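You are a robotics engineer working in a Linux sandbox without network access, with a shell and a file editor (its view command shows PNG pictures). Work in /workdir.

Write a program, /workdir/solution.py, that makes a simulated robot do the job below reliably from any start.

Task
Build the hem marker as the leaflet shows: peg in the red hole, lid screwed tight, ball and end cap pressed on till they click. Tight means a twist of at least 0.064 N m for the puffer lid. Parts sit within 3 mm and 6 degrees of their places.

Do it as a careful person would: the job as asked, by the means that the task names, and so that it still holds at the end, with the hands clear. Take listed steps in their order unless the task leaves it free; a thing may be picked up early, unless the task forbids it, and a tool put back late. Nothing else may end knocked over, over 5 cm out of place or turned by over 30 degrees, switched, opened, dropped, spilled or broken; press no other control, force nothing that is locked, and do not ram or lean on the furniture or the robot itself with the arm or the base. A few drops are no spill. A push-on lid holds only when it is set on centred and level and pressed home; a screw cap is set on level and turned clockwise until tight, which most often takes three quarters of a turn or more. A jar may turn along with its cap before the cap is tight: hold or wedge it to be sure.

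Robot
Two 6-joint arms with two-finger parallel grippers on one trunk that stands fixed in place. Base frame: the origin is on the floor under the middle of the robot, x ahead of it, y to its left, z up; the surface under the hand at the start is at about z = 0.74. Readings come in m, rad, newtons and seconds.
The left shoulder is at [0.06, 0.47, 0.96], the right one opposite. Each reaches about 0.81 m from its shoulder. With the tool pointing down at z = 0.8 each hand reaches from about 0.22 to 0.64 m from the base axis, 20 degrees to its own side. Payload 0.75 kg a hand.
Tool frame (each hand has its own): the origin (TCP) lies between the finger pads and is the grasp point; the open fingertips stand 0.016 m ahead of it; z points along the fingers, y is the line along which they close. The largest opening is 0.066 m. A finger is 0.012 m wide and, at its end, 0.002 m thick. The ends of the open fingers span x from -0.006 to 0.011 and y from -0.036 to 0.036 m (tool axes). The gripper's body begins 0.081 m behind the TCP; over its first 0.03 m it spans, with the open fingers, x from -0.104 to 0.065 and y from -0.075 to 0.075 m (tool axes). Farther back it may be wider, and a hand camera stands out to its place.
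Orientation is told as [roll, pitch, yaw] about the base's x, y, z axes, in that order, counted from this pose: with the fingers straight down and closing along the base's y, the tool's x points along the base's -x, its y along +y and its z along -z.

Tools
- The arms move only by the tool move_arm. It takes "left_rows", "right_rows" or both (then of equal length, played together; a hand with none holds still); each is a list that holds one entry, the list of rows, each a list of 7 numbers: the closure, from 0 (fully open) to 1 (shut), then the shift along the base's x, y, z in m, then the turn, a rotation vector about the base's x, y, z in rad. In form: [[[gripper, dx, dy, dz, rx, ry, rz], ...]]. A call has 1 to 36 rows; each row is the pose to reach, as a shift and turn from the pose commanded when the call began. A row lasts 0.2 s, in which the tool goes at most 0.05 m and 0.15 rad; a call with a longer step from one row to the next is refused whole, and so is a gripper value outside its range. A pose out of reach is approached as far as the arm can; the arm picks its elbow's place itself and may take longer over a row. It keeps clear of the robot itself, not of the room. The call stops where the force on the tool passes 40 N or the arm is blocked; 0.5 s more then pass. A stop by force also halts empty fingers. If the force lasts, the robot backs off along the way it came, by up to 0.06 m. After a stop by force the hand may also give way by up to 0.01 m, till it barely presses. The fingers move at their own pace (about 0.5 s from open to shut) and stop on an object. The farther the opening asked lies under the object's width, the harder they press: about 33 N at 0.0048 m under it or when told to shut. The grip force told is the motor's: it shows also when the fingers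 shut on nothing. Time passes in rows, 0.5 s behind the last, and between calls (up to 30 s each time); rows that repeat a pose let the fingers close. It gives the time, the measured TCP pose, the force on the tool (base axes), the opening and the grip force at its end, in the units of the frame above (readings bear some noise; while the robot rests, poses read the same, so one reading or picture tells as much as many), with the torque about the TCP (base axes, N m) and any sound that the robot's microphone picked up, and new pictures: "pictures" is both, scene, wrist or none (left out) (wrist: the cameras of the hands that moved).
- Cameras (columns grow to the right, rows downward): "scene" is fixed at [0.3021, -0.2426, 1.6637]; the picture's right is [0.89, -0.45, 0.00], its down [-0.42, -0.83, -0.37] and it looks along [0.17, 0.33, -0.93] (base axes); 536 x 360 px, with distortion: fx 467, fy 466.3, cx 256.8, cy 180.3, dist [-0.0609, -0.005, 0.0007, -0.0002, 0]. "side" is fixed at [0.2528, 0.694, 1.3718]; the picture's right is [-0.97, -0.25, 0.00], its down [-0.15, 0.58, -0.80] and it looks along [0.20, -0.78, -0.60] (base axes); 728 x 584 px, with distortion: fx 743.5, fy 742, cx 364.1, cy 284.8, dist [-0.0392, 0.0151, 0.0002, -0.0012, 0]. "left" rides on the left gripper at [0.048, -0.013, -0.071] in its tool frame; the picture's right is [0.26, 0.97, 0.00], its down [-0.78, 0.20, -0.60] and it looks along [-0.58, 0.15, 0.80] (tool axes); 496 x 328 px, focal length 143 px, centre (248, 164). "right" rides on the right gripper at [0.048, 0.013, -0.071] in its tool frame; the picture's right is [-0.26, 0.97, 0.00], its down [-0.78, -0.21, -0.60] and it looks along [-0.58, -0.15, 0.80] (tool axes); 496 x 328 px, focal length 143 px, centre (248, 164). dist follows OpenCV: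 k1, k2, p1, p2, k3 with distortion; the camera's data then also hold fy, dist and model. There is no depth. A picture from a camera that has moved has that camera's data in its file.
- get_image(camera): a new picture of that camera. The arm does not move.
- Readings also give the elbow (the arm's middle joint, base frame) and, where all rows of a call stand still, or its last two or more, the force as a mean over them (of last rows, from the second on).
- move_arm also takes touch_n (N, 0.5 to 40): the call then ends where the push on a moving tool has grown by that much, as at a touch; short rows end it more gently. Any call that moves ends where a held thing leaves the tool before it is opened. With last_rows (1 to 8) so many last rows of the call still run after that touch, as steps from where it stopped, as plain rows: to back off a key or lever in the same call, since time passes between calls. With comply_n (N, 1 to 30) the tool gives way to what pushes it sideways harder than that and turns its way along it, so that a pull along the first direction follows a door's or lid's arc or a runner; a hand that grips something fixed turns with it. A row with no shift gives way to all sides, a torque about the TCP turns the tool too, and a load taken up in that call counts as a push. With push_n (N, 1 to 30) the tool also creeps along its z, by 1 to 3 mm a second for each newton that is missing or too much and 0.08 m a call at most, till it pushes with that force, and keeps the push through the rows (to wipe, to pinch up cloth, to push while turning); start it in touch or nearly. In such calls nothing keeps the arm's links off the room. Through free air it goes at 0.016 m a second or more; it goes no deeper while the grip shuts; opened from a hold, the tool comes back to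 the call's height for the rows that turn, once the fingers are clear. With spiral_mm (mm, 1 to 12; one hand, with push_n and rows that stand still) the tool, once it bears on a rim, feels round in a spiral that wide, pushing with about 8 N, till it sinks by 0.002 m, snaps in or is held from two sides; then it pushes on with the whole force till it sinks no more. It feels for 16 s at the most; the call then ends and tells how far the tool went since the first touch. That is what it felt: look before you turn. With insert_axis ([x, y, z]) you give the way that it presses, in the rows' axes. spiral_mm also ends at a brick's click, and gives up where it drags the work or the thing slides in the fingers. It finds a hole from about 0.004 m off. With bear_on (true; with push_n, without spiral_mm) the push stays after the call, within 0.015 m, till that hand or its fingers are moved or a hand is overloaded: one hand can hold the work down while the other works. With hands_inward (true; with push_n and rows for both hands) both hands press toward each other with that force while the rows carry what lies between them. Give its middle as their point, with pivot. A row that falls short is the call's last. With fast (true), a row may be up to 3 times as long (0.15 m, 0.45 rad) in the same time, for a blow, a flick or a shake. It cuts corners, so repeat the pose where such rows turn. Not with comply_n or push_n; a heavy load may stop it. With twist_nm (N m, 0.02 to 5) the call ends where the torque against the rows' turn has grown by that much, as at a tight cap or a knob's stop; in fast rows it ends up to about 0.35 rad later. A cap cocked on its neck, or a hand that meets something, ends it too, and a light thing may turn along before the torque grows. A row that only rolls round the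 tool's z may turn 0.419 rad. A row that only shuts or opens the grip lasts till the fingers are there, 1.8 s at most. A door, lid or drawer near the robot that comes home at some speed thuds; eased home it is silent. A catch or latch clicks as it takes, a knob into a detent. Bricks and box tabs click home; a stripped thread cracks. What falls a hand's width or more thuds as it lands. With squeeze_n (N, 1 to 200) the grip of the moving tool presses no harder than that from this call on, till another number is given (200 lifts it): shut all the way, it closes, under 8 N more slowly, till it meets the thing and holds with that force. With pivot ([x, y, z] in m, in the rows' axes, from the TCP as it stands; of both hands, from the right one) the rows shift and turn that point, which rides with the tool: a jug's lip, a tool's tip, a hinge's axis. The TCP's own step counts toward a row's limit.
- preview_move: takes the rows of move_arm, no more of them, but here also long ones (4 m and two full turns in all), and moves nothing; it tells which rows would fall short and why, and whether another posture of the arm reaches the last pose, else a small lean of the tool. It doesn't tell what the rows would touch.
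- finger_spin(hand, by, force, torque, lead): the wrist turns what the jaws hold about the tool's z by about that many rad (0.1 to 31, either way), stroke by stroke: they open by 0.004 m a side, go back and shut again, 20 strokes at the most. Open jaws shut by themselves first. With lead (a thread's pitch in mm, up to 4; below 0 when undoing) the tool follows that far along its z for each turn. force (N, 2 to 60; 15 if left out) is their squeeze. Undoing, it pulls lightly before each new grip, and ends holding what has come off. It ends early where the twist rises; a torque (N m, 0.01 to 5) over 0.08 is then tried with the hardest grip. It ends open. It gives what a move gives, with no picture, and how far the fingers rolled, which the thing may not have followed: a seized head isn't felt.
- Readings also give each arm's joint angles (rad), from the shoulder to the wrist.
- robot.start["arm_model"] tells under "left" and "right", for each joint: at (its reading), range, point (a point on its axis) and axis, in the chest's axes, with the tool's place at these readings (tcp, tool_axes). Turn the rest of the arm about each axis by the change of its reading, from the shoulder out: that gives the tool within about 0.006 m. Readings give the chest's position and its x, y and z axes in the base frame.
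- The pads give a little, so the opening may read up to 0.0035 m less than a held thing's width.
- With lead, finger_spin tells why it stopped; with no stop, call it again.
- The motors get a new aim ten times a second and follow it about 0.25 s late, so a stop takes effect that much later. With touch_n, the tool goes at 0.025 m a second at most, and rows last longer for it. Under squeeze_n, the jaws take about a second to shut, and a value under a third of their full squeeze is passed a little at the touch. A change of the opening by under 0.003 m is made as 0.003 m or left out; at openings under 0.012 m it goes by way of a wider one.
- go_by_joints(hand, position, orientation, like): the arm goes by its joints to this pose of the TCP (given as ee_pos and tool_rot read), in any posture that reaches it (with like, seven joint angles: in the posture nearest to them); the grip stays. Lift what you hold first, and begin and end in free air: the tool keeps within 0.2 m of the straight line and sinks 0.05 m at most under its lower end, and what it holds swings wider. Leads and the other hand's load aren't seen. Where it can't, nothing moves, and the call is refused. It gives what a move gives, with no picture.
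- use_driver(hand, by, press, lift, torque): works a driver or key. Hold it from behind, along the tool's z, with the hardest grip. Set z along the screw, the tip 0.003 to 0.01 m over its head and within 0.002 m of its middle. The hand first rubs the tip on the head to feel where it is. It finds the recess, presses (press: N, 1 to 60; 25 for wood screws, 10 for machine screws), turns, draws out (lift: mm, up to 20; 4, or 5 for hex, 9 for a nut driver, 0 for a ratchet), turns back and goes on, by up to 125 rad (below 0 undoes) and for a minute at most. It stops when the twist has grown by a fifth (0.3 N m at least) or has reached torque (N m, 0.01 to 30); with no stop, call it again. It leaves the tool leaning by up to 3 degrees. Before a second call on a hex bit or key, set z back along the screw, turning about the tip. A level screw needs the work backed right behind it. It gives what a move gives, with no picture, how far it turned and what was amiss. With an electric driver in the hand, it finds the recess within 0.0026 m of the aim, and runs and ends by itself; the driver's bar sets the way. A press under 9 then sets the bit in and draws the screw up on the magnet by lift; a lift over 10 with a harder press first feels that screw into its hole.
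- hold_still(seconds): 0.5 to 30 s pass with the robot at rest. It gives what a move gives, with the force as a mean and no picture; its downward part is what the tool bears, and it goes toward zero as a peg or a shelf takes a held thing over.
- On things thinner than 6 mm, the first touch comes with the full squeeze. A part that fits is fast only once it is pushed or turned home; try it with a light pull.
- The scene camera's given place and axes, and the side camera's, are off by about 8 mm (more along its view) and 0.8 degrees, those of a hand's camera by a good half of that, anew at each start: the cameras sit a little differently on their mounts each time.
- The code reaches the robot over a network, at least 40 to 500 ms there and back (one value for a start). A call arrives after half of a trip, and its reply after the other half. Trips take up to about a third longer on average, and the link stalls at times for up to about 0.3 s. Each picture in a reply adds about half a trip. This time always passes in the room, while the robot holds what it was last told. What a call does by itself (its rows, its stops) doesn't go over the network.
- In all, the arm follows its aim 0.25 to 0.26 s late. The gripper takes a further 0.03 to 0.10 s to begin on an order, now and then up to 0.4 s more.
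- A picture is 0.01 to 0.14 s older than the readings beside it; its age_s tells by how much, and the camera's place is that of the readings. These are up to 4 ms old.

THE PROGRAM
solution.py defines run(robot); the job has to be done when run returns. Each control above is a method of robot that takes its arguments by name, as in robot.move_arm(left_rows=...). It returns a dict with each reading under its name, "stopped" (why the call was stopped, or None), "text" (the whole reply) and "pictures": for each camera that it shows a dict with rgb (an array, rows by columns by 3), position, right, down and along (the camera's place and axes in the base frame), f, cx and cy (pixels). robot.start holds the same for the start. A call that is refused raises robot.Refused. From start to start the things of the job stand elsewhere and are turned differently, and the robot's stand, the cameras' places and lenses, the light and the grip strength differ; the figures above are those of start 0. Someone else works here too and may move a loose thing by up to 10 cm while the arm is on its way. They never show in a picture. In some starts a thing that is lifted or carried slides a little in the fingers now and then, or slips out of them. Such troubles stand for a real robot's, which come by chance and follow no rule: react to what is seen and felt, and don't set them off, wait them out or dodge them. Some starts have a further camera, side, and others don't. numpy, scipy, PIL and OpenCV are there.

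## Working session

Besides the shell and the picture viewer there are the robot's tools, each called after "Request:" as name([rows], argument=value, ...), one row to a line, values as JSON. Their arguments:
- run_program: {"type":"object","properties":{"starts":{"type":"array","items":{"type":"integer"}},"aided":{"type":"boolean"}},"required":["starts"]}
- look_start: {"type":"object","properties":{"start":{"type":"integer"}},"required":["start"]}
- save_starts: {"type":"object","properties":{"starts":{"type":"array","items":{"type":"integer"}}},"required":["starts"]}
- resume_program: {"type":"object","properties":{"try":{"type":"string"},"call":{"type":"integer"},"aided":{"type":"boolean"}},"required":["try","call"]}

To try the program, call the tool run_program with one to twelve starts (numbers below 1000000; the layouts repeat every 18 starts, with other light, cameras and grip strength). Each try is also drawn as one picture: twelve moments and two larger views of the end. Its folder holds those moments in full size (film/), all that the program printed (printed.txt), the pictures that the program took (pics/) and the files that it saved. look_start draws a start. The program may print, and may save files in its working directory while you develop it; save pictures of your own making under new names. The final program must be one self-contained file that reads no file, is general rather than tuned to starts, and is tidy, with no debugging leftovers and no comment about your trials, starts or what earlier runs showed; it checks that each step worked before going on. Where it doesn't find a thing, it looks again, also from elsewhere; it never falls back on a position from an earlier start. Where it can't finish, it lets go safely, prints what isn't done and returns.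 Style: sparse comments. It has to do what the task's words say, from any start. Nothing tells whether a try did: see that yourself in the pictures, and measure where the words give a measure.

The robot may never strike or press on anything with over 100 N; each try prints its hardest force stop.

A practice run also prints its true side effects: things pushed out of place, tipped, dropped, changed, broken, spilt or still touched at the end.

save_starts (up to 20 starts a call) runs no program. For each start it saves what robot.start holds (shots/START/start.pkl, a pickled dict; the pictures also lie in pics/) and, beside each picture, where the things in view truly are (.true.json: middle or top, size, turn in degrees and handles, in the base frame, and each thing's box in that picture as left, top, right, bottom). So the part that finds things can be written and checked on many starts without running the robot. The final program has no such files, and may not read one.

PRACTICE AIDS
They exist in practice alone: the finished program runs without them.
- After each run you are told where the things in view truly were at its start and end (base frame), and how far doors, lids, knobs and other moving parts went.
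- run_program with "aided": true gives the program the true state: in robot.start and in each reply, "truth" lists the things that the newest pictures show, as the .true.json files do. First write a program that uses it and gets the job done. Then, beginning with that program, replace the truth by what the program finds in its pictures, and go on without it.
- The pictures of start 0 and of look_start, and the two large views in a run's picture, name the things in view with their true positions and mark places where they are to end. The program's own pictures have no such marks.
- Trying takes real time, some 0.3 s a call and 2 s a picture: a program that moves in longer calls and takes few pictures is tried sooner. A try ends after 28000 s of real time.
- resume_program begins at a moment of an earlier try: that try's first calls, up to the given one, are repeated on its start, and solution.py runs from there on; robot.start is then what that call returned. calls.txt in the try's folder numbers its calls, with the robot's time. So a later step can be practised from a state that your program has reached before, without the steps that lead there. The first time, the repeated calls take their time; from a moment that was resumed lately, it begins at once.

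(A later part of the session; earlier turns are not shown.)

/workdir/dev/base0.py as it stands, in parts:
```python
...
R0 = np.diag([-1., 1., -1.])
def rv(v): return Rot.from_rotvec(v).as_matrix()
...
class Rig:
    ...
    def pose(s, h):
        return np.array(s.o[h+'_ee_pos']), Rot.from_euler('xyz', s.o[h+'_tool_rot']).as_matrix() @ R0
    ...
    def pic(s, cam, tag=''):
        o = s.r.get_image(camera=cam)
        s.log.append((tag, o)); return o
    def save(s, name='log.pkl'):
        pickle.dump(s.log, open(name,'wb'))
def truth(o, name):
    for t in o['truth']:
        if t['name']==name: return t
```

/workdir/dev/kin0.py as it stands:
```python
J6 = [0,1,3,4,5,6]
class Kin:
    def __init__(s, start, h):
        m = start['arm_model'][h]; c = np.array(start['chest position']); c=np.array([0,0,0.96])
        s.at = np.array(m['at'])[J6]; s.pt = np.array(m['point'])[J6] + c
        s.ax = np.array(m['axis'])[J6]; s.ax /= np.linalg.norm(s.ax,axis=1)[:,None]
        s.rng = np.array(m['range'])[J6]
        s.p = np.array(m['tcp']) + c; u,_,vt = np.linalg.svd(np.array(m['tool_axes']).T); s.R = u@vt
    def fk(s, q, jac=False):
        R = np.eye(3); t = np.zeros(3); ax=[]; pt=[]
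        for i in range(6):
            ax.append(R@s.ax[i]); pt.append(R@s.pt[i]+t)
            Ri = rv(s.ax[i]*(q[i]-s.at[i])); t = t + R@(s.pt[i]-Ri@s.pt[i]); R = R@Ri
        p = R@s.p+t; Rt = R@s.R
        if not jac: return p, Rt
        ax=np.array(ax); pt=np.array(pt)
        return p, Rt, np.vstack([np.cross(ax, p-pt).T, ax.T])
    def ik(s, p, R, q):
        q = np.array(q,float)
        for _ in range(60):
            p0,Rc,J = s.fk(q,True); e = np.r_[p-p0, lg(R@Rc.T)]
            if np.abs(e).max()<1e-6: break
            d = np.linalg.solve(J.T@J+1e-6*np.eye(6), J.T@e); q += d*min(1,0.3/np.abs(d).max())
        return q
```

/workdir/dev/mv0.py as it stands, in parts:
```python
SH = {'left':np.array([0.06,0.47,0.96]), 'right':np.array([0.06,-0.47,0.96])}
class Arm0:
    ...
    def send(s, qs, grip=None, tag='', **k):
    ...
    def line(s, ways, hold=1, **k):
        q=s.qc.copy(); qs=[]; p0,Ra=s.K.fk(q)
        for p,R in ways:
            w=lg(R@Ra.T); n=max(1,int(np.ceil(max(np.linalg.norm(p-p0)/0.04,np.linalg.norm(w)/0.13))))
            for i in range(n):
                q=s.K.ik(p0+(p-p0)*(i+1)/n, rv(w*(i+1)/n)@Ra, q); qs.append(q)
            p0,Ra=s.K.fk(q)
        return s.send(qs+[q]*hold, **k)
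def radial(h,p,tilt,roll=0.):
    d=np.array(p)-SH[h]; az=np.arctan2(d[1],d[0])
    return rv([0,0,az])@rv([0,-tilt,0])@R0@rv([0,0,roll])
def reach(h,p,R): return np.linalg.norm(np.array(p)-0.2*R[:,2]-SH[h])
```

```bash
cd /workdir; cat > dev/sheet.py <<'EOF'
import pickle,sys,numpy as np,cv2
def pics(run,tag=None):
    L=pickle.load(open(f'/workdir/runs/{run}/log.pkl','rb')); out=[]
    for t,o in L:
        for c,p in o.get('pictures',{}).items():
            if tag is None or t==tag: out.append((t,c,p,o))
    return out
def sheet(ims,cols,name):
    h,w=ims[0].shape[:2]; rows=(len(ims)+cols-1)//cols
    W=np.zeros((rows*h,cols*w,3),np.uint8)
    for i,im in enumerate(ims): W[(i//cols)*h:(i//cols+1)*h,(i%cols)*w:(i%cols+1)*w]=im
    cv2.imwrite(name,W[...,::-1])
def crop(im,cx,cy,r,s):
    M=np.array([[s,0,s*(r-cx)],[0,s,s*(r-cy)]],float)
    return cv2.warpAffine(im,M,(int(2*r*s),int(2*r*s)),flags=cv2.INTER_CUBIC)
def gam(im,g=0.6): return (255*(im/255.)**g).astype(np.uint8)
EOF
python3 -c "
import sys; sys.path.insert(0,'dev')
from sheet import *
ims=[p['rgb'] for t,c,p,o in pics('005_start6','marker foot')][::2]+[p['rgb'] for t,c,p,o in pics('005_start6','marker rule')][::2]+[p['rgb'] for t,c,p,o in pics('005_start6','marker slider')][::2]
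sheet(ims,3,'v/a.png')
"
```

```text
(no output)
```

View /workdir/v/a.png

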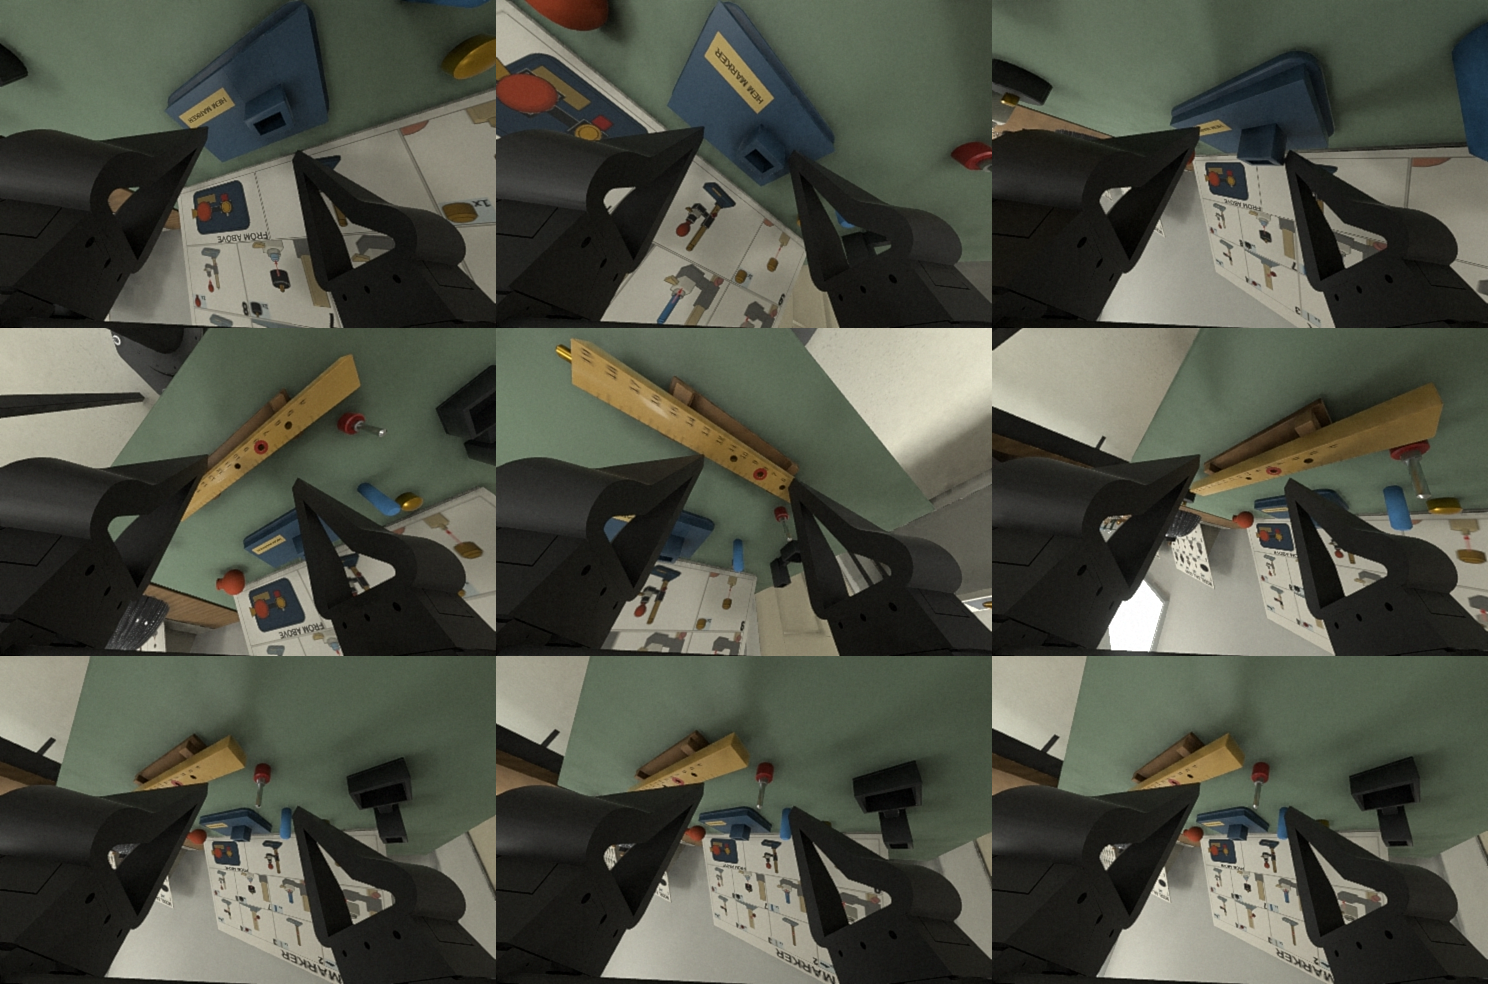

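```bash
cd /workdir; python3 -c "
import pickle,numpy as np
np.set_printoptions(suppress=True, linewidth=200, precision=2)
L=pickle.load(open('runs/005_start6/log.pkl','rb'))
for t,o in L[4:24]:
    if 'left_ee_pos' in o: print(t[:12],o['clock'],o['left_ee_pos'],np.array(o['left_tool_rot']),np.array(o['left_joint angles'])[[0,1,3,4,5,6]], [l for l in o['text'].split('\n') if not l.startswith(('left_','right_','chest','clock','pictures','left joints'))])
" | cut -c1-330
```

```text
marker foot 7.5 [0.5103, 0.0215, 0.81] [-0.02 -0.3  -0.78] [ 0.78  1.    0.81  0.02  1.03 -0.01] []
marker foot 10.8 [0.5069, 0.0229, 0.8073] [ 0.25 -0.09 -2.1 ] [ 0.78  1.03  0.75  0.03  1.1  -1.32] []
marker foot 15.9 [0.505, 0.0271, 0.7948] [-0.26 -0.09  0.53] [ 0.79  1.01  0.84 -0.02  1.02  1.31] []
marker foot 19.1 [0.4925, 0.0336, 0.7909] [-0.01 -0.42 -0.79] [ 0.79  0.86  1.19  0.02  0.67 -0.02] []
marker foot 20.9 [0.4924, 0.0459, 0.7936] [-0.01 -0.77 -0.78] [ 0.77  0.74  1.58  0.4   0.05 -0.41] []
marker rule 24.1 [0.3637, 0.0478, 0.8036] [-0.01 -0.01 -0.95] [ 0.94  0.76  1.27  0.01  1.1  -0.02] []
marker rule 27.4 [0.3591, 0.0497, 0.7993] [-0.04 -0.02 -2.25] [ 0.94  0.78  1.25  0.03  1.15 -1.31] []
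marker rule 32.6 [0.3602, 0.053, 0.7914] [ 0.02 -0.01  0.35] [ 0.95  0.78  1.28 -0.01  1.1   1.3 ] []
marker rule 35.9 [0.3497, 0.0597, 0.7922] [-0.02 -0.43 -0.95] [ 0.95  0.55  1.81  0.06  0.36 -0.06] []
marker rule 37.2 [0.3474, 0.064, 0.7938] [-0.01 -0.62 -0.96] [ 0.95  0.51  1.98  0.37  0.04 -0.38] ["left hand out of reach, approached as far as the arm can: row 3 (row 3: the arm can't take that pose from this posture; short by 0.004 m and 0.157 rad)"]
height peg 40.9 [0.4027, 0.1383, 0.8177] [-0.02  0.15 -0.77] [ 0.76  0.7   1.34  0.02  1.25 -0.01] []
height peg 44.2 [0.4025, 0.1399, 0.807] [-0.05  0.15 -2.06] [ 0.82  0.68  1.42 -0.14  1.14 -1.18] []
height peg 49.3 [0.3996, 0.138, 0.8054] [0.02 0.15 0.53] [0.72 0.67 1.46 0.15 1.1  1.17] []
height peg 52.5 [0.3905, 0.1488, 0.8057] [-0.01 -0.28 -0.77] [ 0.76  0.46  1.86  0.03  0.54 -0.03] []
height peg 54.3 [0.3848, 0.1542, 0.8085] [-0.01 -0.6  -0.77] [ 0.77  0.38  2.15  0.36  0.02 -0.36] []
marker slide 55.2 [0.3845, 0.1545, 0.8096] [-0.01 -0.6  -0.77] [ 0.77  0.37  2.15  0.38  0.02 -0.38] ["left hand out of reach, approached as far as the arm can: row 1 (row 1: the arm can't take that pose from this posture; short by 0.034 m and 0.105 rad)"]
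marker slide 59.0 [0.3816, 0.1531, 0.8139] [-0.04 -0.62 -2.05] [ 0.52  0.59  1.71  0.76  1.01 -2.02] []
marker slide 62.0 [0.3864, 0.1555, 0.8081] [-0.02 -0.61 -0.75] [ 0.76  0.38  2.15  1.23  0.02 -1.23] ["left hand out of reach, approached as far as the arm can: row 11 (row 11: the arm can't take that pose from this posture; short by 0.0 m and 0.122 rad)"]
marker slide 62.9 [0.3863, 0.1556, 0.8081] [-0.01 -0.61 -0.78] [ 0.76  0.38  2.15  1.22  0.02 -1.23] ["left hand out of reach, approached as far as the arm can: row 1 (row 1: the arm can't take that pose from this posture; short by 0.001 m and 0.105 rad)"]
marker slide 63.8 [0.3862, 0.1556, 0.8081] [-0.01 -0.61 -0.78] [ 0.76  0.38  2.15  1.22  0.02 -1.23] ["left hand out of reach, approached as far as the arm can: row 1 (row 1: the arm can't take that pose from this posture; short by 0.003 m and 0.122 rad)"]
```

```bash
cd /workdir; python3 -c "
import sys; sys.path.insert(0,'dev')
from sheet import *
def proj(p,X):
    d=X-p['position']; z=d@p['along']; return p['cx']+p['f']*(d@p['right'])/z, p['cy']+p['f']*(d@p['down'])/z
ims=[]
for n in ['chalk puffer','puffer lid','puffer ball','end cap','height peg']:
    for run,ks in (('005_start5',(0,1,3,4)),('005_start11',(2,4))):
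        P=pics(run,n)
        for k in ks:
            t,c,p,o=P[k]; X=[np.array(x['centre']) for x in o['truth'] if x['name']==n]
            u,v=proj(p,X[0]) if X else (248,164)
            ims.append(gam(crop(p['rgb'],u,v+5,45,3.2)[::-1,::-1],0.7))
sheet(ims,6,'v/a.png')
"
```

```text
(no output)
```

View /workdir/v/a.png

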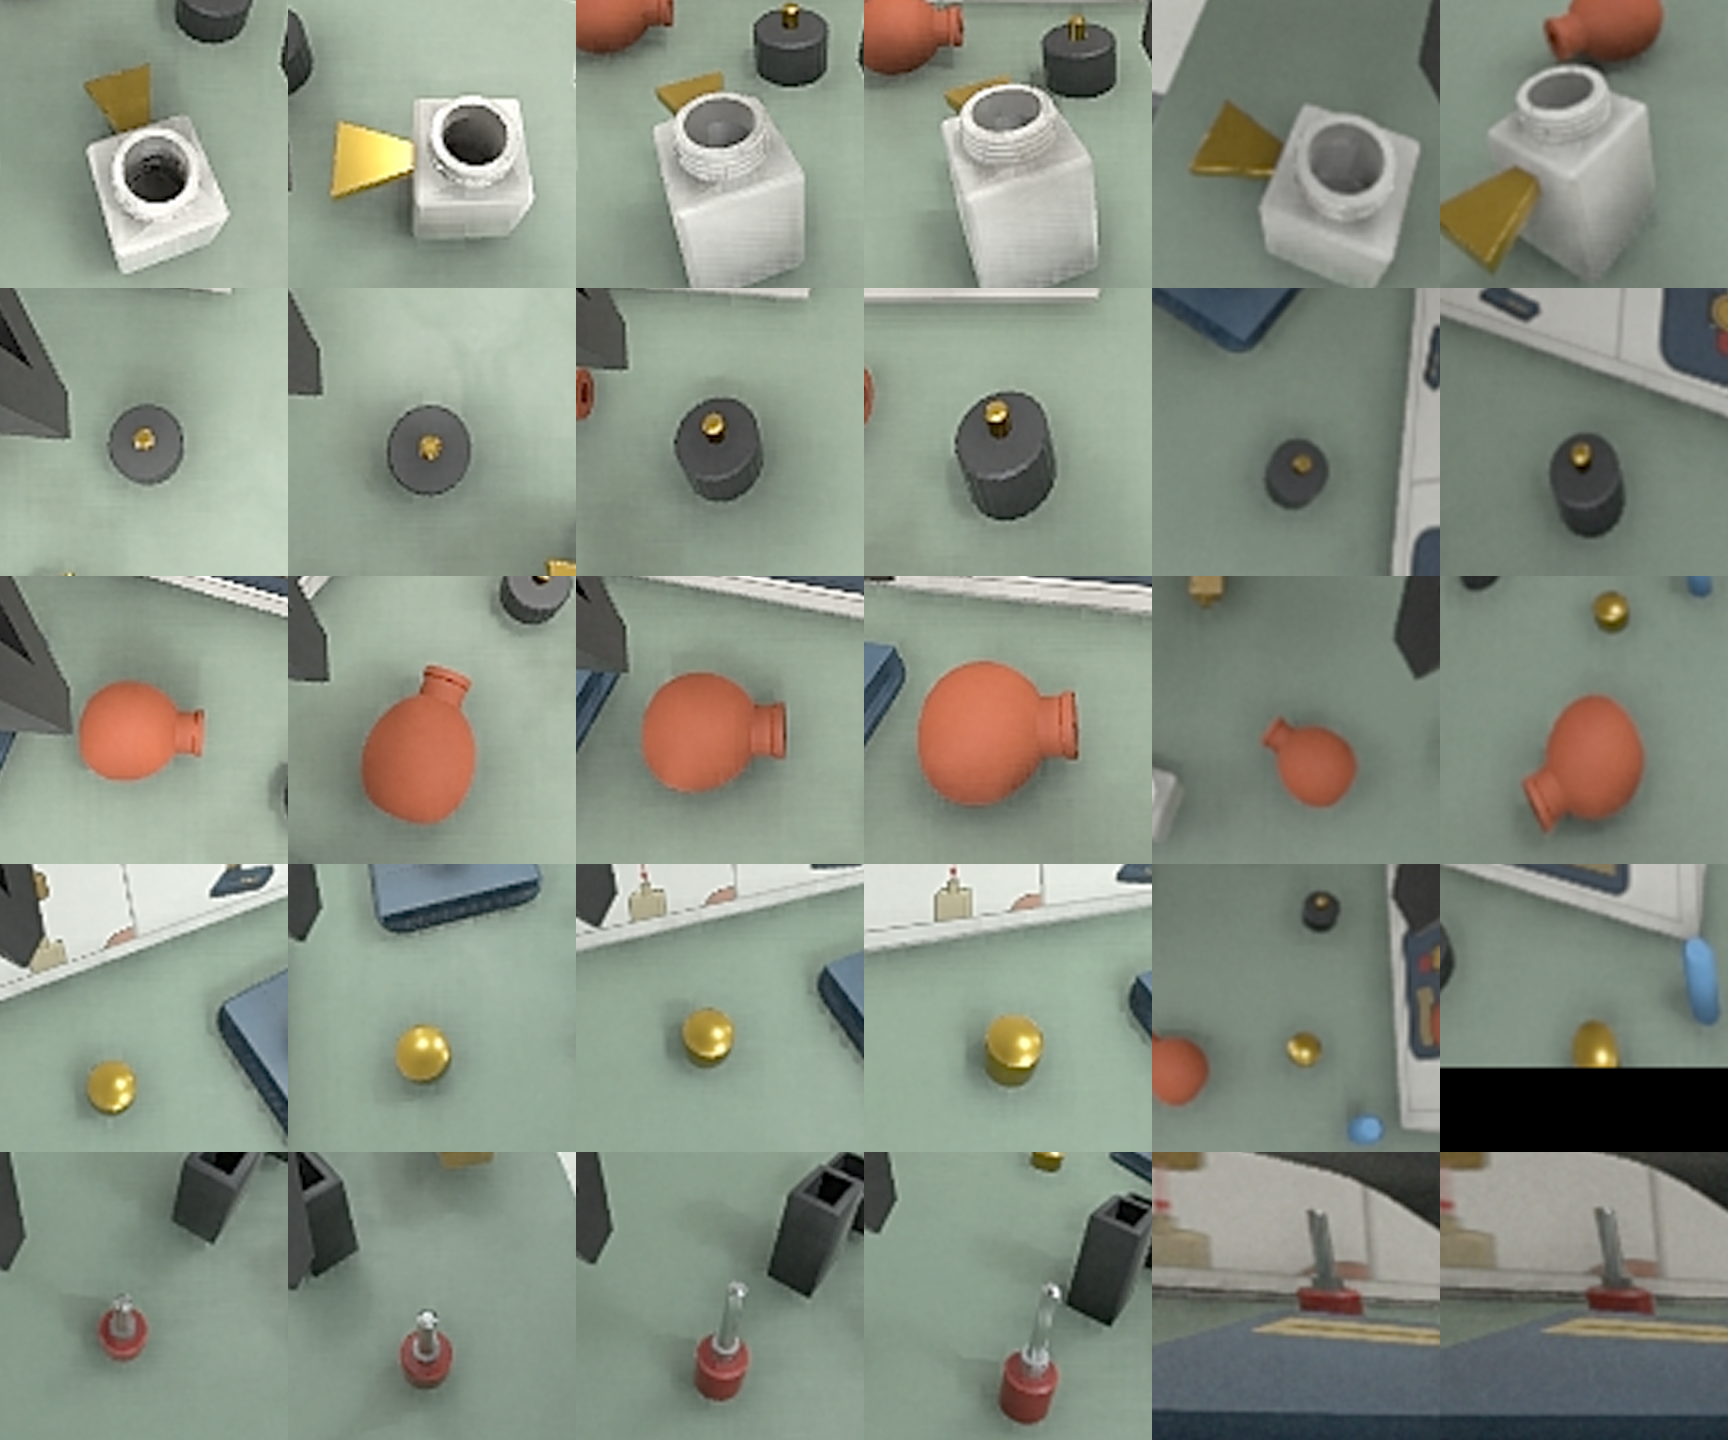

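```bash
cd /workdir; python3 -c "
import sys; sys.path.insert(0,'dev')
from sheet import *
def proj(p,X):
    d=X-p['position']; z=d@p['along']; return p['cx']+p['f']*(d@p['right'])/z, p['cy']+p['f']*(d@p['down'])/z
ims=[]
for n,r in [('marker slider',65),('marker foot',100),('marker rule',110)]:
    for run,ks in (('005_start5',(0,1,2,3)),):
        P=pics(run,n)
        for k in ks:
            t,c,p,o=P[k]; X=[np.array(x['centre']) for x in o['truth'] if x['name']==n]
            u,v=proj(p,X[0]) if X else (248,164)
            ims.append(gam(crop(p['rgb'],u,v+5,r,220.01/r)[::-1,::-1],0.55))
sheet(ims,4,'v/a.png')
"
```

```text
(no output)
```

View /workdir/v/a.png

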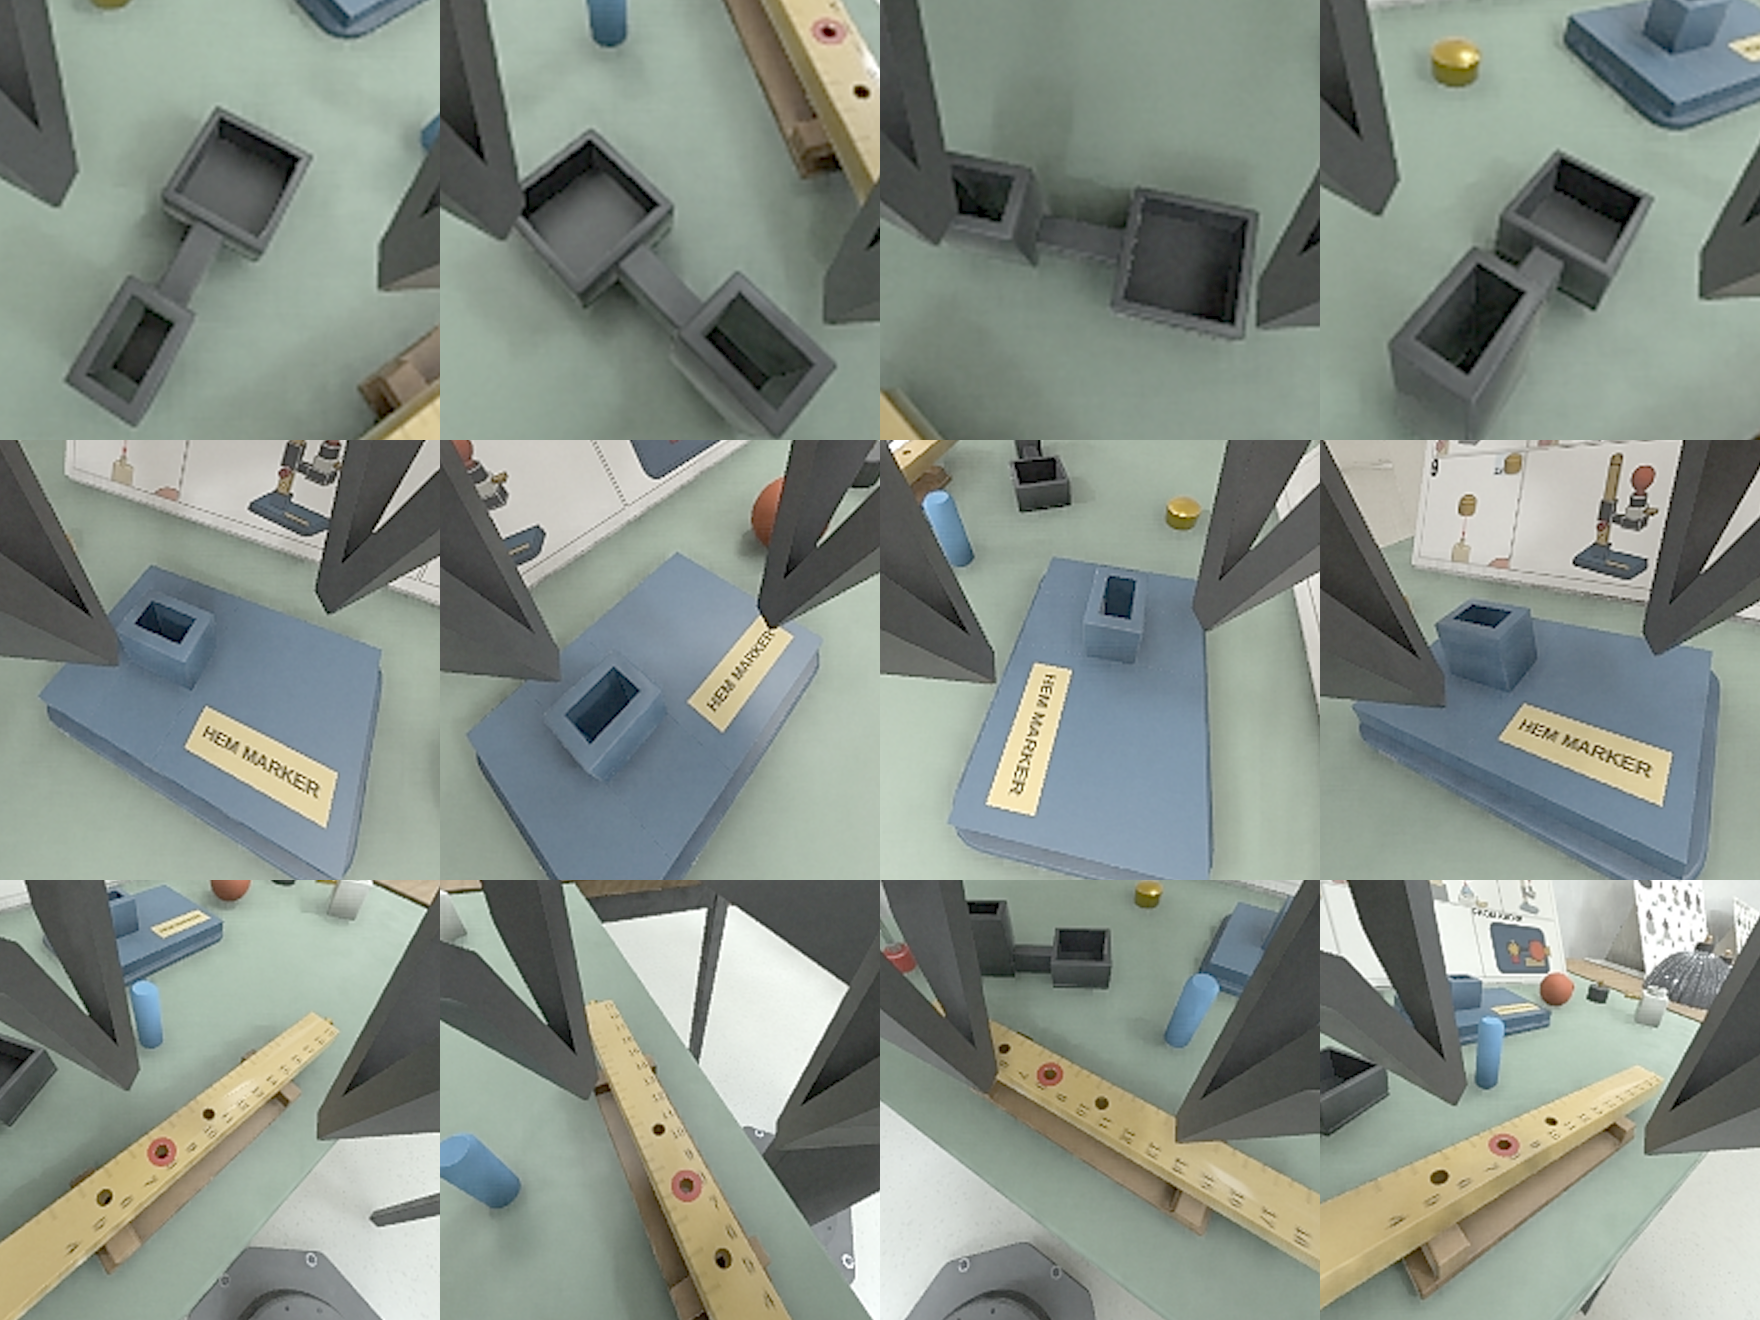

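```bash
cd /workdir
python3 -c "
import json,cv2,numpy as np
import colorsys
names=['marker foot','marker rule','height peg','marker slider','chalk puffer','chalk cartridge','puffer lid','puffer ball','end cap']
W=np.full((len(names)*48,36*48,3),128,np.uint8)
for i in range(18):
  for k,c in enumerate(['scene','side']):
    im=cv2.imread(f'shots/{i}/pics/000_{c}.png')
    for t in json.load(open(f'shots/{i}/pics/000_{c}.true.json'))['things']:
        if t['name'] in names and 'box' in t:
            l,tp,r,b=t['box']; s=max(r-l,b-tp)/2+3; 
            M=np.array([[24/s,0,24-24/s*(l+r)/2],[0,24/s,24-24/s*(tp+b)/2]])
            j=names.index(t['name']); W[j*48:j*48+48,(k*18+i)*48:(k*18+i)*48+48]=cv2.warpAffine(im,M,(48,48))
cv2.imwrite('v/a.png',W)
"
```

```text
(no output)
```

View /workdir/v/a.png

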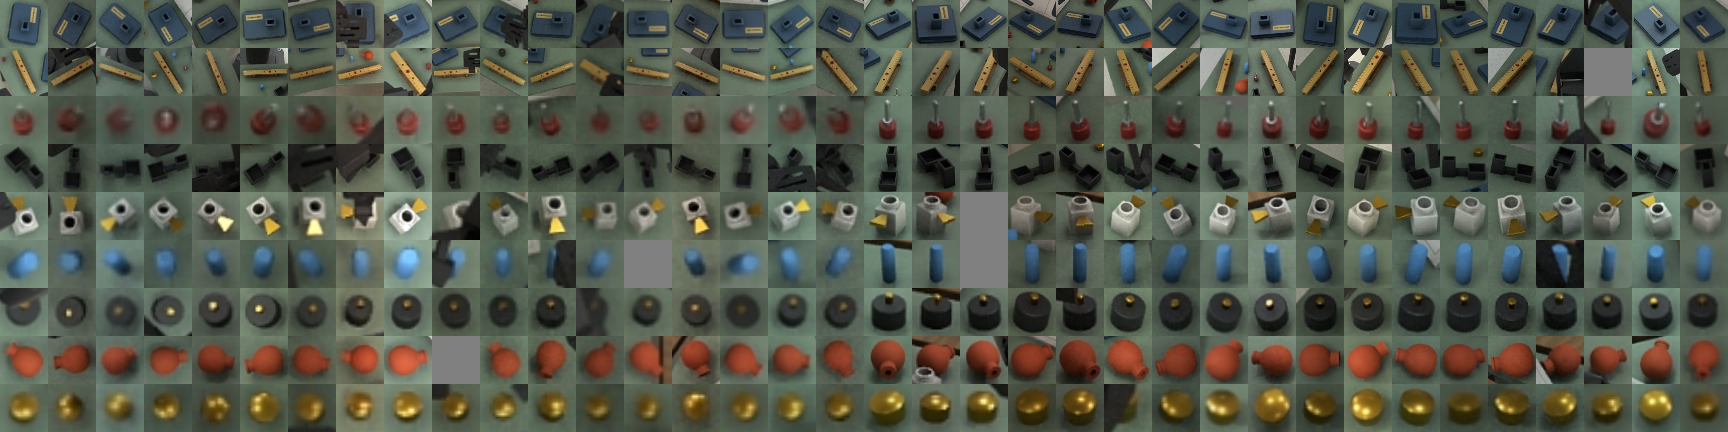

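```bash
cd /workdir && cat dev/base0.py dev/kin0.py dev/mv0.py > solution.py; cat >> solution.py <<'EOF'

def run(robot):
    np.set_printoptions(suppress=True, linewidth=200, precision=3)
    g = Rig(robot); A={h:Arm0(g,h) for h in SH}; t0=time.time()
    T={t['name']:t for t in robot.start['truth']}
    for h in SH:
        sg=1 if h=='left' else -1
        p=np.array([0.33,0.33*sg,1.02]); A[h].line([(p,radial(h,p,0.2))])
    for h in SH:
        sg=1 if h=='left' else -1
        p=np.array([0.50,0.0,0.92]); 
        A[h].line([(p,radial(h,p,0.55,0.7*sg))])
        for c in (0,0.25,0.5,0.75,0.9,1.0):
            o=A[h].send([A[h].qc]*3,grip=c,tag='finger',pictures='wrist'); print(h,c,o[h+'_width'],o[h+'_grasp_force'])
        p=np.array([0.33,0.33*sg,1.02]); A[h].line([(p,radial(h,p,0.2))],grip=0)
    # each hand seen by the other
    pl=np.array([0.40,0.02,0.98]); pr=np.array([0.40,-0.07,0.98])
    for roll in (0,1.57,-1.57):
        A['left'].line([(pl+[0,0.03,0],radial('left',pl,0.2,roll+0.9))]); A['right'].line([(pr-[0,0.05,0],radial('right',pr,0.7,0.5))],tag='other',pictures='wrist')
    g.pic('side','other')
    p=np.array([0.33,-0.33,1.02]); A['right'].line([(p,radial('right',p,0.2))])
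    h='left'; f=T['marker foot']; yaw=np.radians(f['yaw']); c=np.array(f['centre'])
    s=c+rv([0,0,yaw])@[-0.03,0,0]; s[2]=0.777
    yy=(yaw+np.pi/2+0.8)%np.pi-np.pi/2-0.8
    R=rv([0,0,yy])@rv([0,-0.15,0])@R0
    print('reach',reach(h,s,R))
    A[h].line([(s+[0,0,0.08],R)],grip=0.2); A[h].line([(s+[0,0,0.008],R)],hold=2,tag='pre',pictures='wrist'); print(g.pose(h)[0]-s)
    o=A[h].send([A[h].qc]*4,grip=1,tag='grasp',pictures='wrist'); print(o['left_width'],o['left_grasp_force'],o['left_wrist_force'])
    o=A[h].line([(s+[0,0,0.07],R)],hold=3,tag='lift',pictures='both'); print(o['left_width'],o['left_grasp_force'],o['left_wrist_force'],o['left_wrist_torque'],g.pose(h)[0]-s,truth(o,'marker foot'))
    R2=rv([0,0,0.8])@R; s2=s+[0.0,-0.0,0]
    o=A[h].line([(s2+[0,0,0.07],R2)],hold=3,tag='turn',pictures='both'); print(o['left_width'],o['left_grasp_force'],o['left_wrist_force'],o['left_wrist_torque'],g.pose(h)[0]-s,truth(o,'marker foot'))
    o=A[h].line([(s2+[0,0,0.005],R2)],hold=3,tag='down',pictures='both'); print(o['left_width'],o['left_grasp_force'],o['left_wrist_force'],g.pose(h)[0]-s,truth(o,'marker foot'))
    o=A[h].send([A[h].qc]*4,grip=0.2)
    A[h].line([(s2+[0,0,0.1],R2)],hold=1,tag='up',pictures='both')
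    g.save()
EOF
```

```text
(no output)
```

Request:
run_program(starts=[5,6], aided=true)

```text
start 5: the program ran to its end; ended at 73 s after 34 calls; force stops 0; side effects: none; picture: runs/006_start5/film.png
truly, at the start (base frame, m): marker foot middle [0.498, -0.063, 0.76], turned -87.0 degrees; marker rule middle [0.332, 0.004, 0.76], turned -179.0 degrees; height peg middle [0.359, 0.172, 0.761], turned -3.0 degrees; marker slider middle [0.408, 0.091, 0.761], turned -60.0 degrees; chalk puffer middle [0.435, -0.257, 0.762], turned 35.0 degrees; chalk cartridge middle [0.399, -0.009, 0.762], turned 13.0 degrees; puffer lid middle [0.51, -0.265, 0.754], turned 30.0 degrees; puffer ball middle [0.513, -0.185, 0.759], turned -165.0 degrees; end cap middle [0.523, 0.067, 0.748], turned -134.0 degrees; rule rest middle [0.332, 0.008, 0.747], turned -89.0 degrees; neck ruff middle [0.295, -0.495, 0.745], turned 90.0 degrees; largest tulle tier middle [0.48, -0.51, 0.796], turned 90.0 degrees; hem marker leaflet middle [0.686, -0.079, 0.873], turned -90.0 degrees; model bodice middle [0.284, -0.595, 0.78], turned -90.0 degrees
truly, at the end (base frame, m): marker foot middle [0.498, -0.063, 0.76], turned -87.0 degrees; marker rule middle [0.332, 0.004, 0.76], turned -179.0 degrees; height peg middle [0.359, 0.172, 0.761], turned -3.0 degrees; marker slider middle [0.408, 0.091, 0.761], turned -60.0 degrees; chalk puffer middle [0.435, -0.257, 0.762], turned 35.0 degrees; chalk cartridge middle [0.399, -0.009, 0.762], turned 13.0 degrees; puffer lid middle [0.51, -0.265, 0.754], turned 30.0 degrees; puffer ball middle [0.513, -0.185, 0.759], turned -165.0 degrees; end cap middle [0.523, 0.067, 0.748], turned -134.0 degrees; rule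 rest middle [0.332, 0.008, 0.747], turned -89.0 degrees; hem marker leaflet middle [0.686, -0.079, 0.873], turned -90.0 degrees; neck ruff middle [0.295, -0.495, 0.745], turned 90.0 degrees; largest tulle tier middle [0.48, -0.51, 0.796], turned 90.0 degrees; model bodice middle [0.284, -0.595, 0.78], turned -90.0 degrees; neck finial middle [0.355, -0.655, 0.753], turned 90.0 degrees
left 0 0.0661 0.0
left 0.25 0.05 0.1
left 0.5 0.0329 0.1
left 0.75 0.016 0.0
left 0.9 0.0059 0.1
left 1.0 0.0 25.9
right 0 0.0661 0.1
right 0.25 0.05 0.0
right 0.5 0.0329 0.1
right 0.75 0.0169 0.1
right 0.9 0.0059 0.1
right 1.0 0.0 25.9
reach 0.6428365808502878
[-0.032  0.035  0.01 ]
0.0 23.6 [-3.4, 2.3, 1.6]
0.0 23.4 [1.5, -3.0, -2.8] [-0.03, -0.05, -0.08] [-0.04   0.042  0.044] {'name': 'marker foot', 'centre': [0.498, -0.063, 0.76], 'size': [0.13, 0.09, 0.04], 'yaw': -87.0, 'tilt': 0, 'foot_top_z': [0.74, 0.78]}
0.0 23.8 [8.8, -10.2, -0.7] [0.02, 0.05, -0.08] [-0.029  0.038  0.048] {'name': 'marker foot', 'centre': [0.498, -0.063, 0.76], 'size': [0.13, 0.09, 0.04], 'yaw': -87.0, 'tilt': 0, 'foot_top_z': [0.74, 0.78]}
0.0 23.9 [1.3, -0.8, 1.4] [-0.024  0.032  0.006] {'name': 'marker foot', 'centre': [0.498, -0.063, 0.76], 'size': [0.13, 0.09, 0.04], 'yaw': -87.0, 'tilt': 0, 'foot_top_z': [0.74, 0.78]}

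start 6: the program ran to its end; ended at 67 s after 34 calls; force stops 1, the hardest at 40 N; side effects: none; picture: runs/006_start6/film.png
truly, at the start (base frame, m): marker foot middle [0.509, 0.02, 0.76], turned -89.0 degrees; marker rule middle [0.362, 0.046, 0.76], turned 179.0 degrees; height peg middle [0.402, 0.14, 0.761], turned -79.0 degrees; marker slider middle [0.483, 0.233, 0.761], turned -167.0 degrees; chalk puffer middle [0.344, -0.221, 0.762], turned 168.0 degrees; chalk cartridge middle [0.489, 0.132, 0.762], turned 45.0 degrees; puffer lid middle [0.38, -0.126, 0.754], turned -31.0 degrees; puffer ball middle [0.526, -0.122, 0.759], turned 154.0 degrees; end cap middle [0.546, 0.169, 0.748], turned -103.0 degrees; rule rest middle [0.362, 0.05, 0.747], turned -91.0 degrees; largest tulle tier middle [0.48, -0.41, 0.796], turned 90.0 degrees; neck ruff middle [0.295, -0.395, 0.745], turned 90.0 degrees; hem marker leaflet middle [0.682, 0.035, 0.873], turned -90.0 degrees; model bodice middle [0.284, -0.495, 0.78], turned -90.0 degrees
truly, at the end (base frame, m): marker foot middle [0.514, 0.032, 0.76], turned -69.0 degrees; marker rule middle [0.362, 0.046, 0.76], turned 179.0 degrees; height peg middle [0.402, 0.14, 0.761], turned -79.0 degrees; marker slider middle [0.483, 0.233, 0.761], turned -167.0 degrees; chalk puffer middle [0.344, -0.221, 0.762], turned 168.0 degrees; chalk cartridge middle [0.489, 0.132, 0.762], turned 45.0 degrees; puffer lid middle [0.38, -0.126, 0.754], turned -31.0 degrees; puffer ball middle [0.526, -0.122, 0.759], turned 154.0 degrees; end cap middle [0.546, 0.169, 0.748], turned -103.0 degrees; hem marker leaflet middle [0.682, 0.035, 0.873], turned -90.0 degrees; rule rest middle [0.362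, 0.05, 0.747], turned -91.0 degrees; neck ruff middle [0.295, -0.395, 0.745], turned 90.0 degrees; largest tulle tier middle [0.48, -0.41, 0.796], turned 90.0 degrees; model bodice middle [0.284, -0.495, 0.78], turned -90.0 degrees; neck finial middle [0.355, -0.555, 0.753], turned 90.0 degrees; satin sash middle [0.28, -0.58, 0.754], turned 90.0 degrees
left 0 0.0661 0.0
left 0.25 0.0502 0.0
left 0.5 0.0331 0.0
left 0.75 0.016 0.1
left 0.9 0.0061 0.1
left 1.0 0.0 25.3
right 0 0.0661 0.1
right 0.25 0.0502 0.1
right 0.5 0.0331 0.0
right 0.75 0.0171 0.0
right 0.9 0.0061 0.0
right 1.0 0.0 25.7
reach 0.594201973562531
[ 0.004 -0.005  0.025]
0.0224 33.3 [-14.0, 12.1, 0.0]
0.0224 33.3 [-24.0, 20.7, -5.4] [-0.07, 0.0, -0.04] [-0.    -0.001  0.086] {'name': 'marker foot', 'centre': [0.506, 0.044, 0.808], 'size': [0.13, 0.09, 0.04], 'yaw': -88.0, 'tilt': 39, 'foot_top_z': [0.751, 0.865]}
STOP turn stopped in row 5 (left hand): the force on the tool passed its limit at 40 N (the readings are from after the stop); the commanded pose is now the measured one
0.0224 32.9 [0.1, -1.5, 2.3] [-0.07, -0.24, -0.04] [-0.007  0.006  0.017] {'name': 'marker foot', 'centre': [0.514, 0.032, 0.76], 'size': [0.13, 0.09, 0.04], 'yaw': -70.0, 'tilt': 0, 'foot_top_z': [0.74, 0.78]}
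0.0258 32.9 [-6.8, 6.4, 21.5] [-0.008  0.005  0.012] {'name': 'marker foot', 'centre': [0.514, 0.032, 0.76], 'size': [0.13, 0.09, 0.04], 'yaw': -69.0, 'tilt': 0, 'foot_top_z': [0.74, 0.78]}
```

View /workdir/runs/006_start6/film.png

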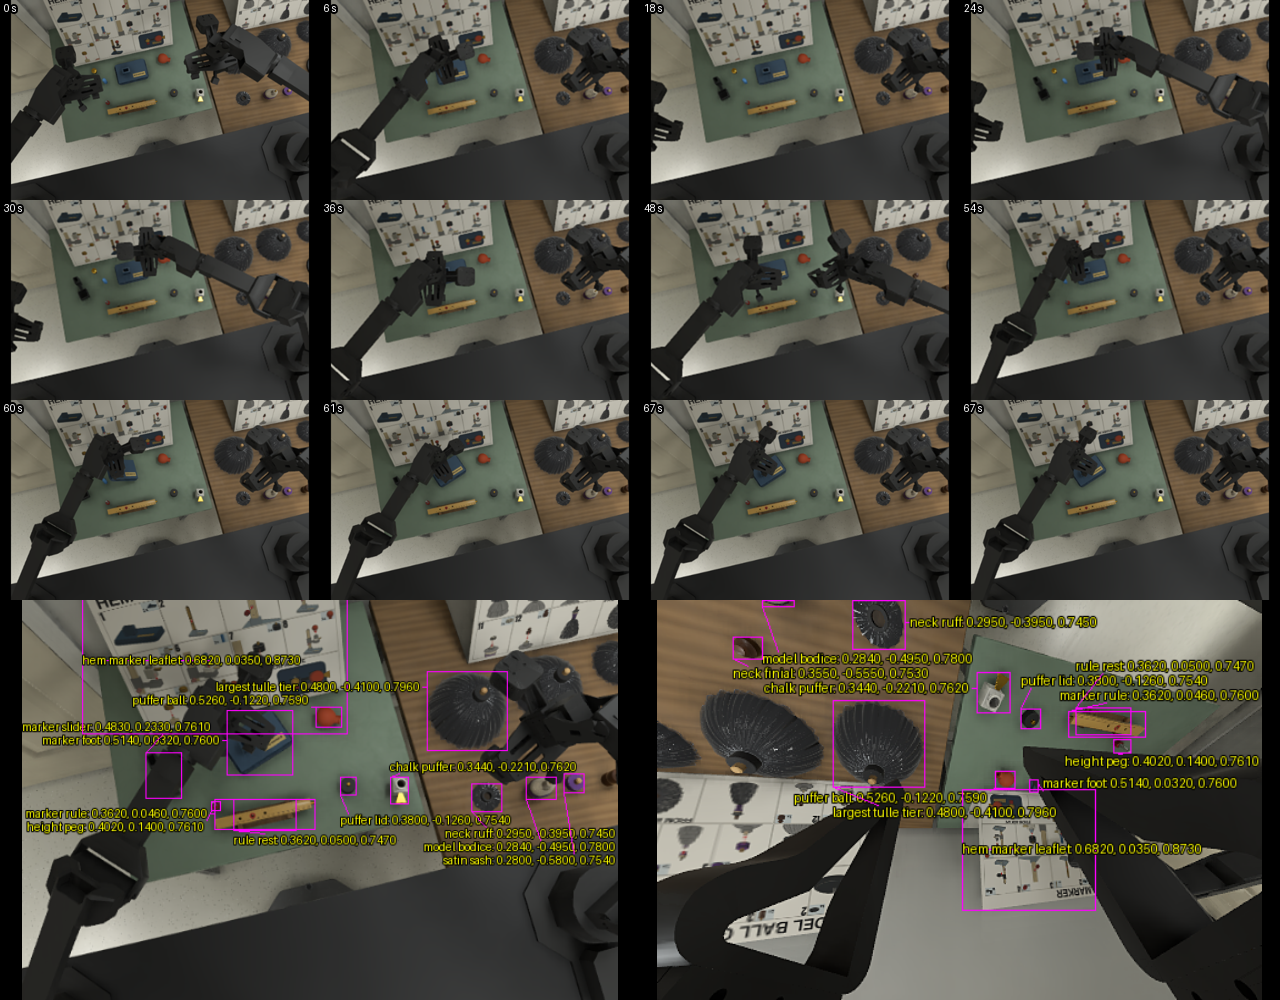

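```bash
cd /workdir; python3 -c "
import sys; sys.path.insert(0,'dev')
from sheet import *
P=pics('006_start5','finger')
ims=[gam(cv2.resize(P[k][2]['rgb'],None,fx=1.75,fy=1.75,interpolation=cv2.INTER_CUBIC),0.5) for k in (0,2,6,11)]
sheet(ims,2,'v/a.png')
"
```

```text
(no output)
```

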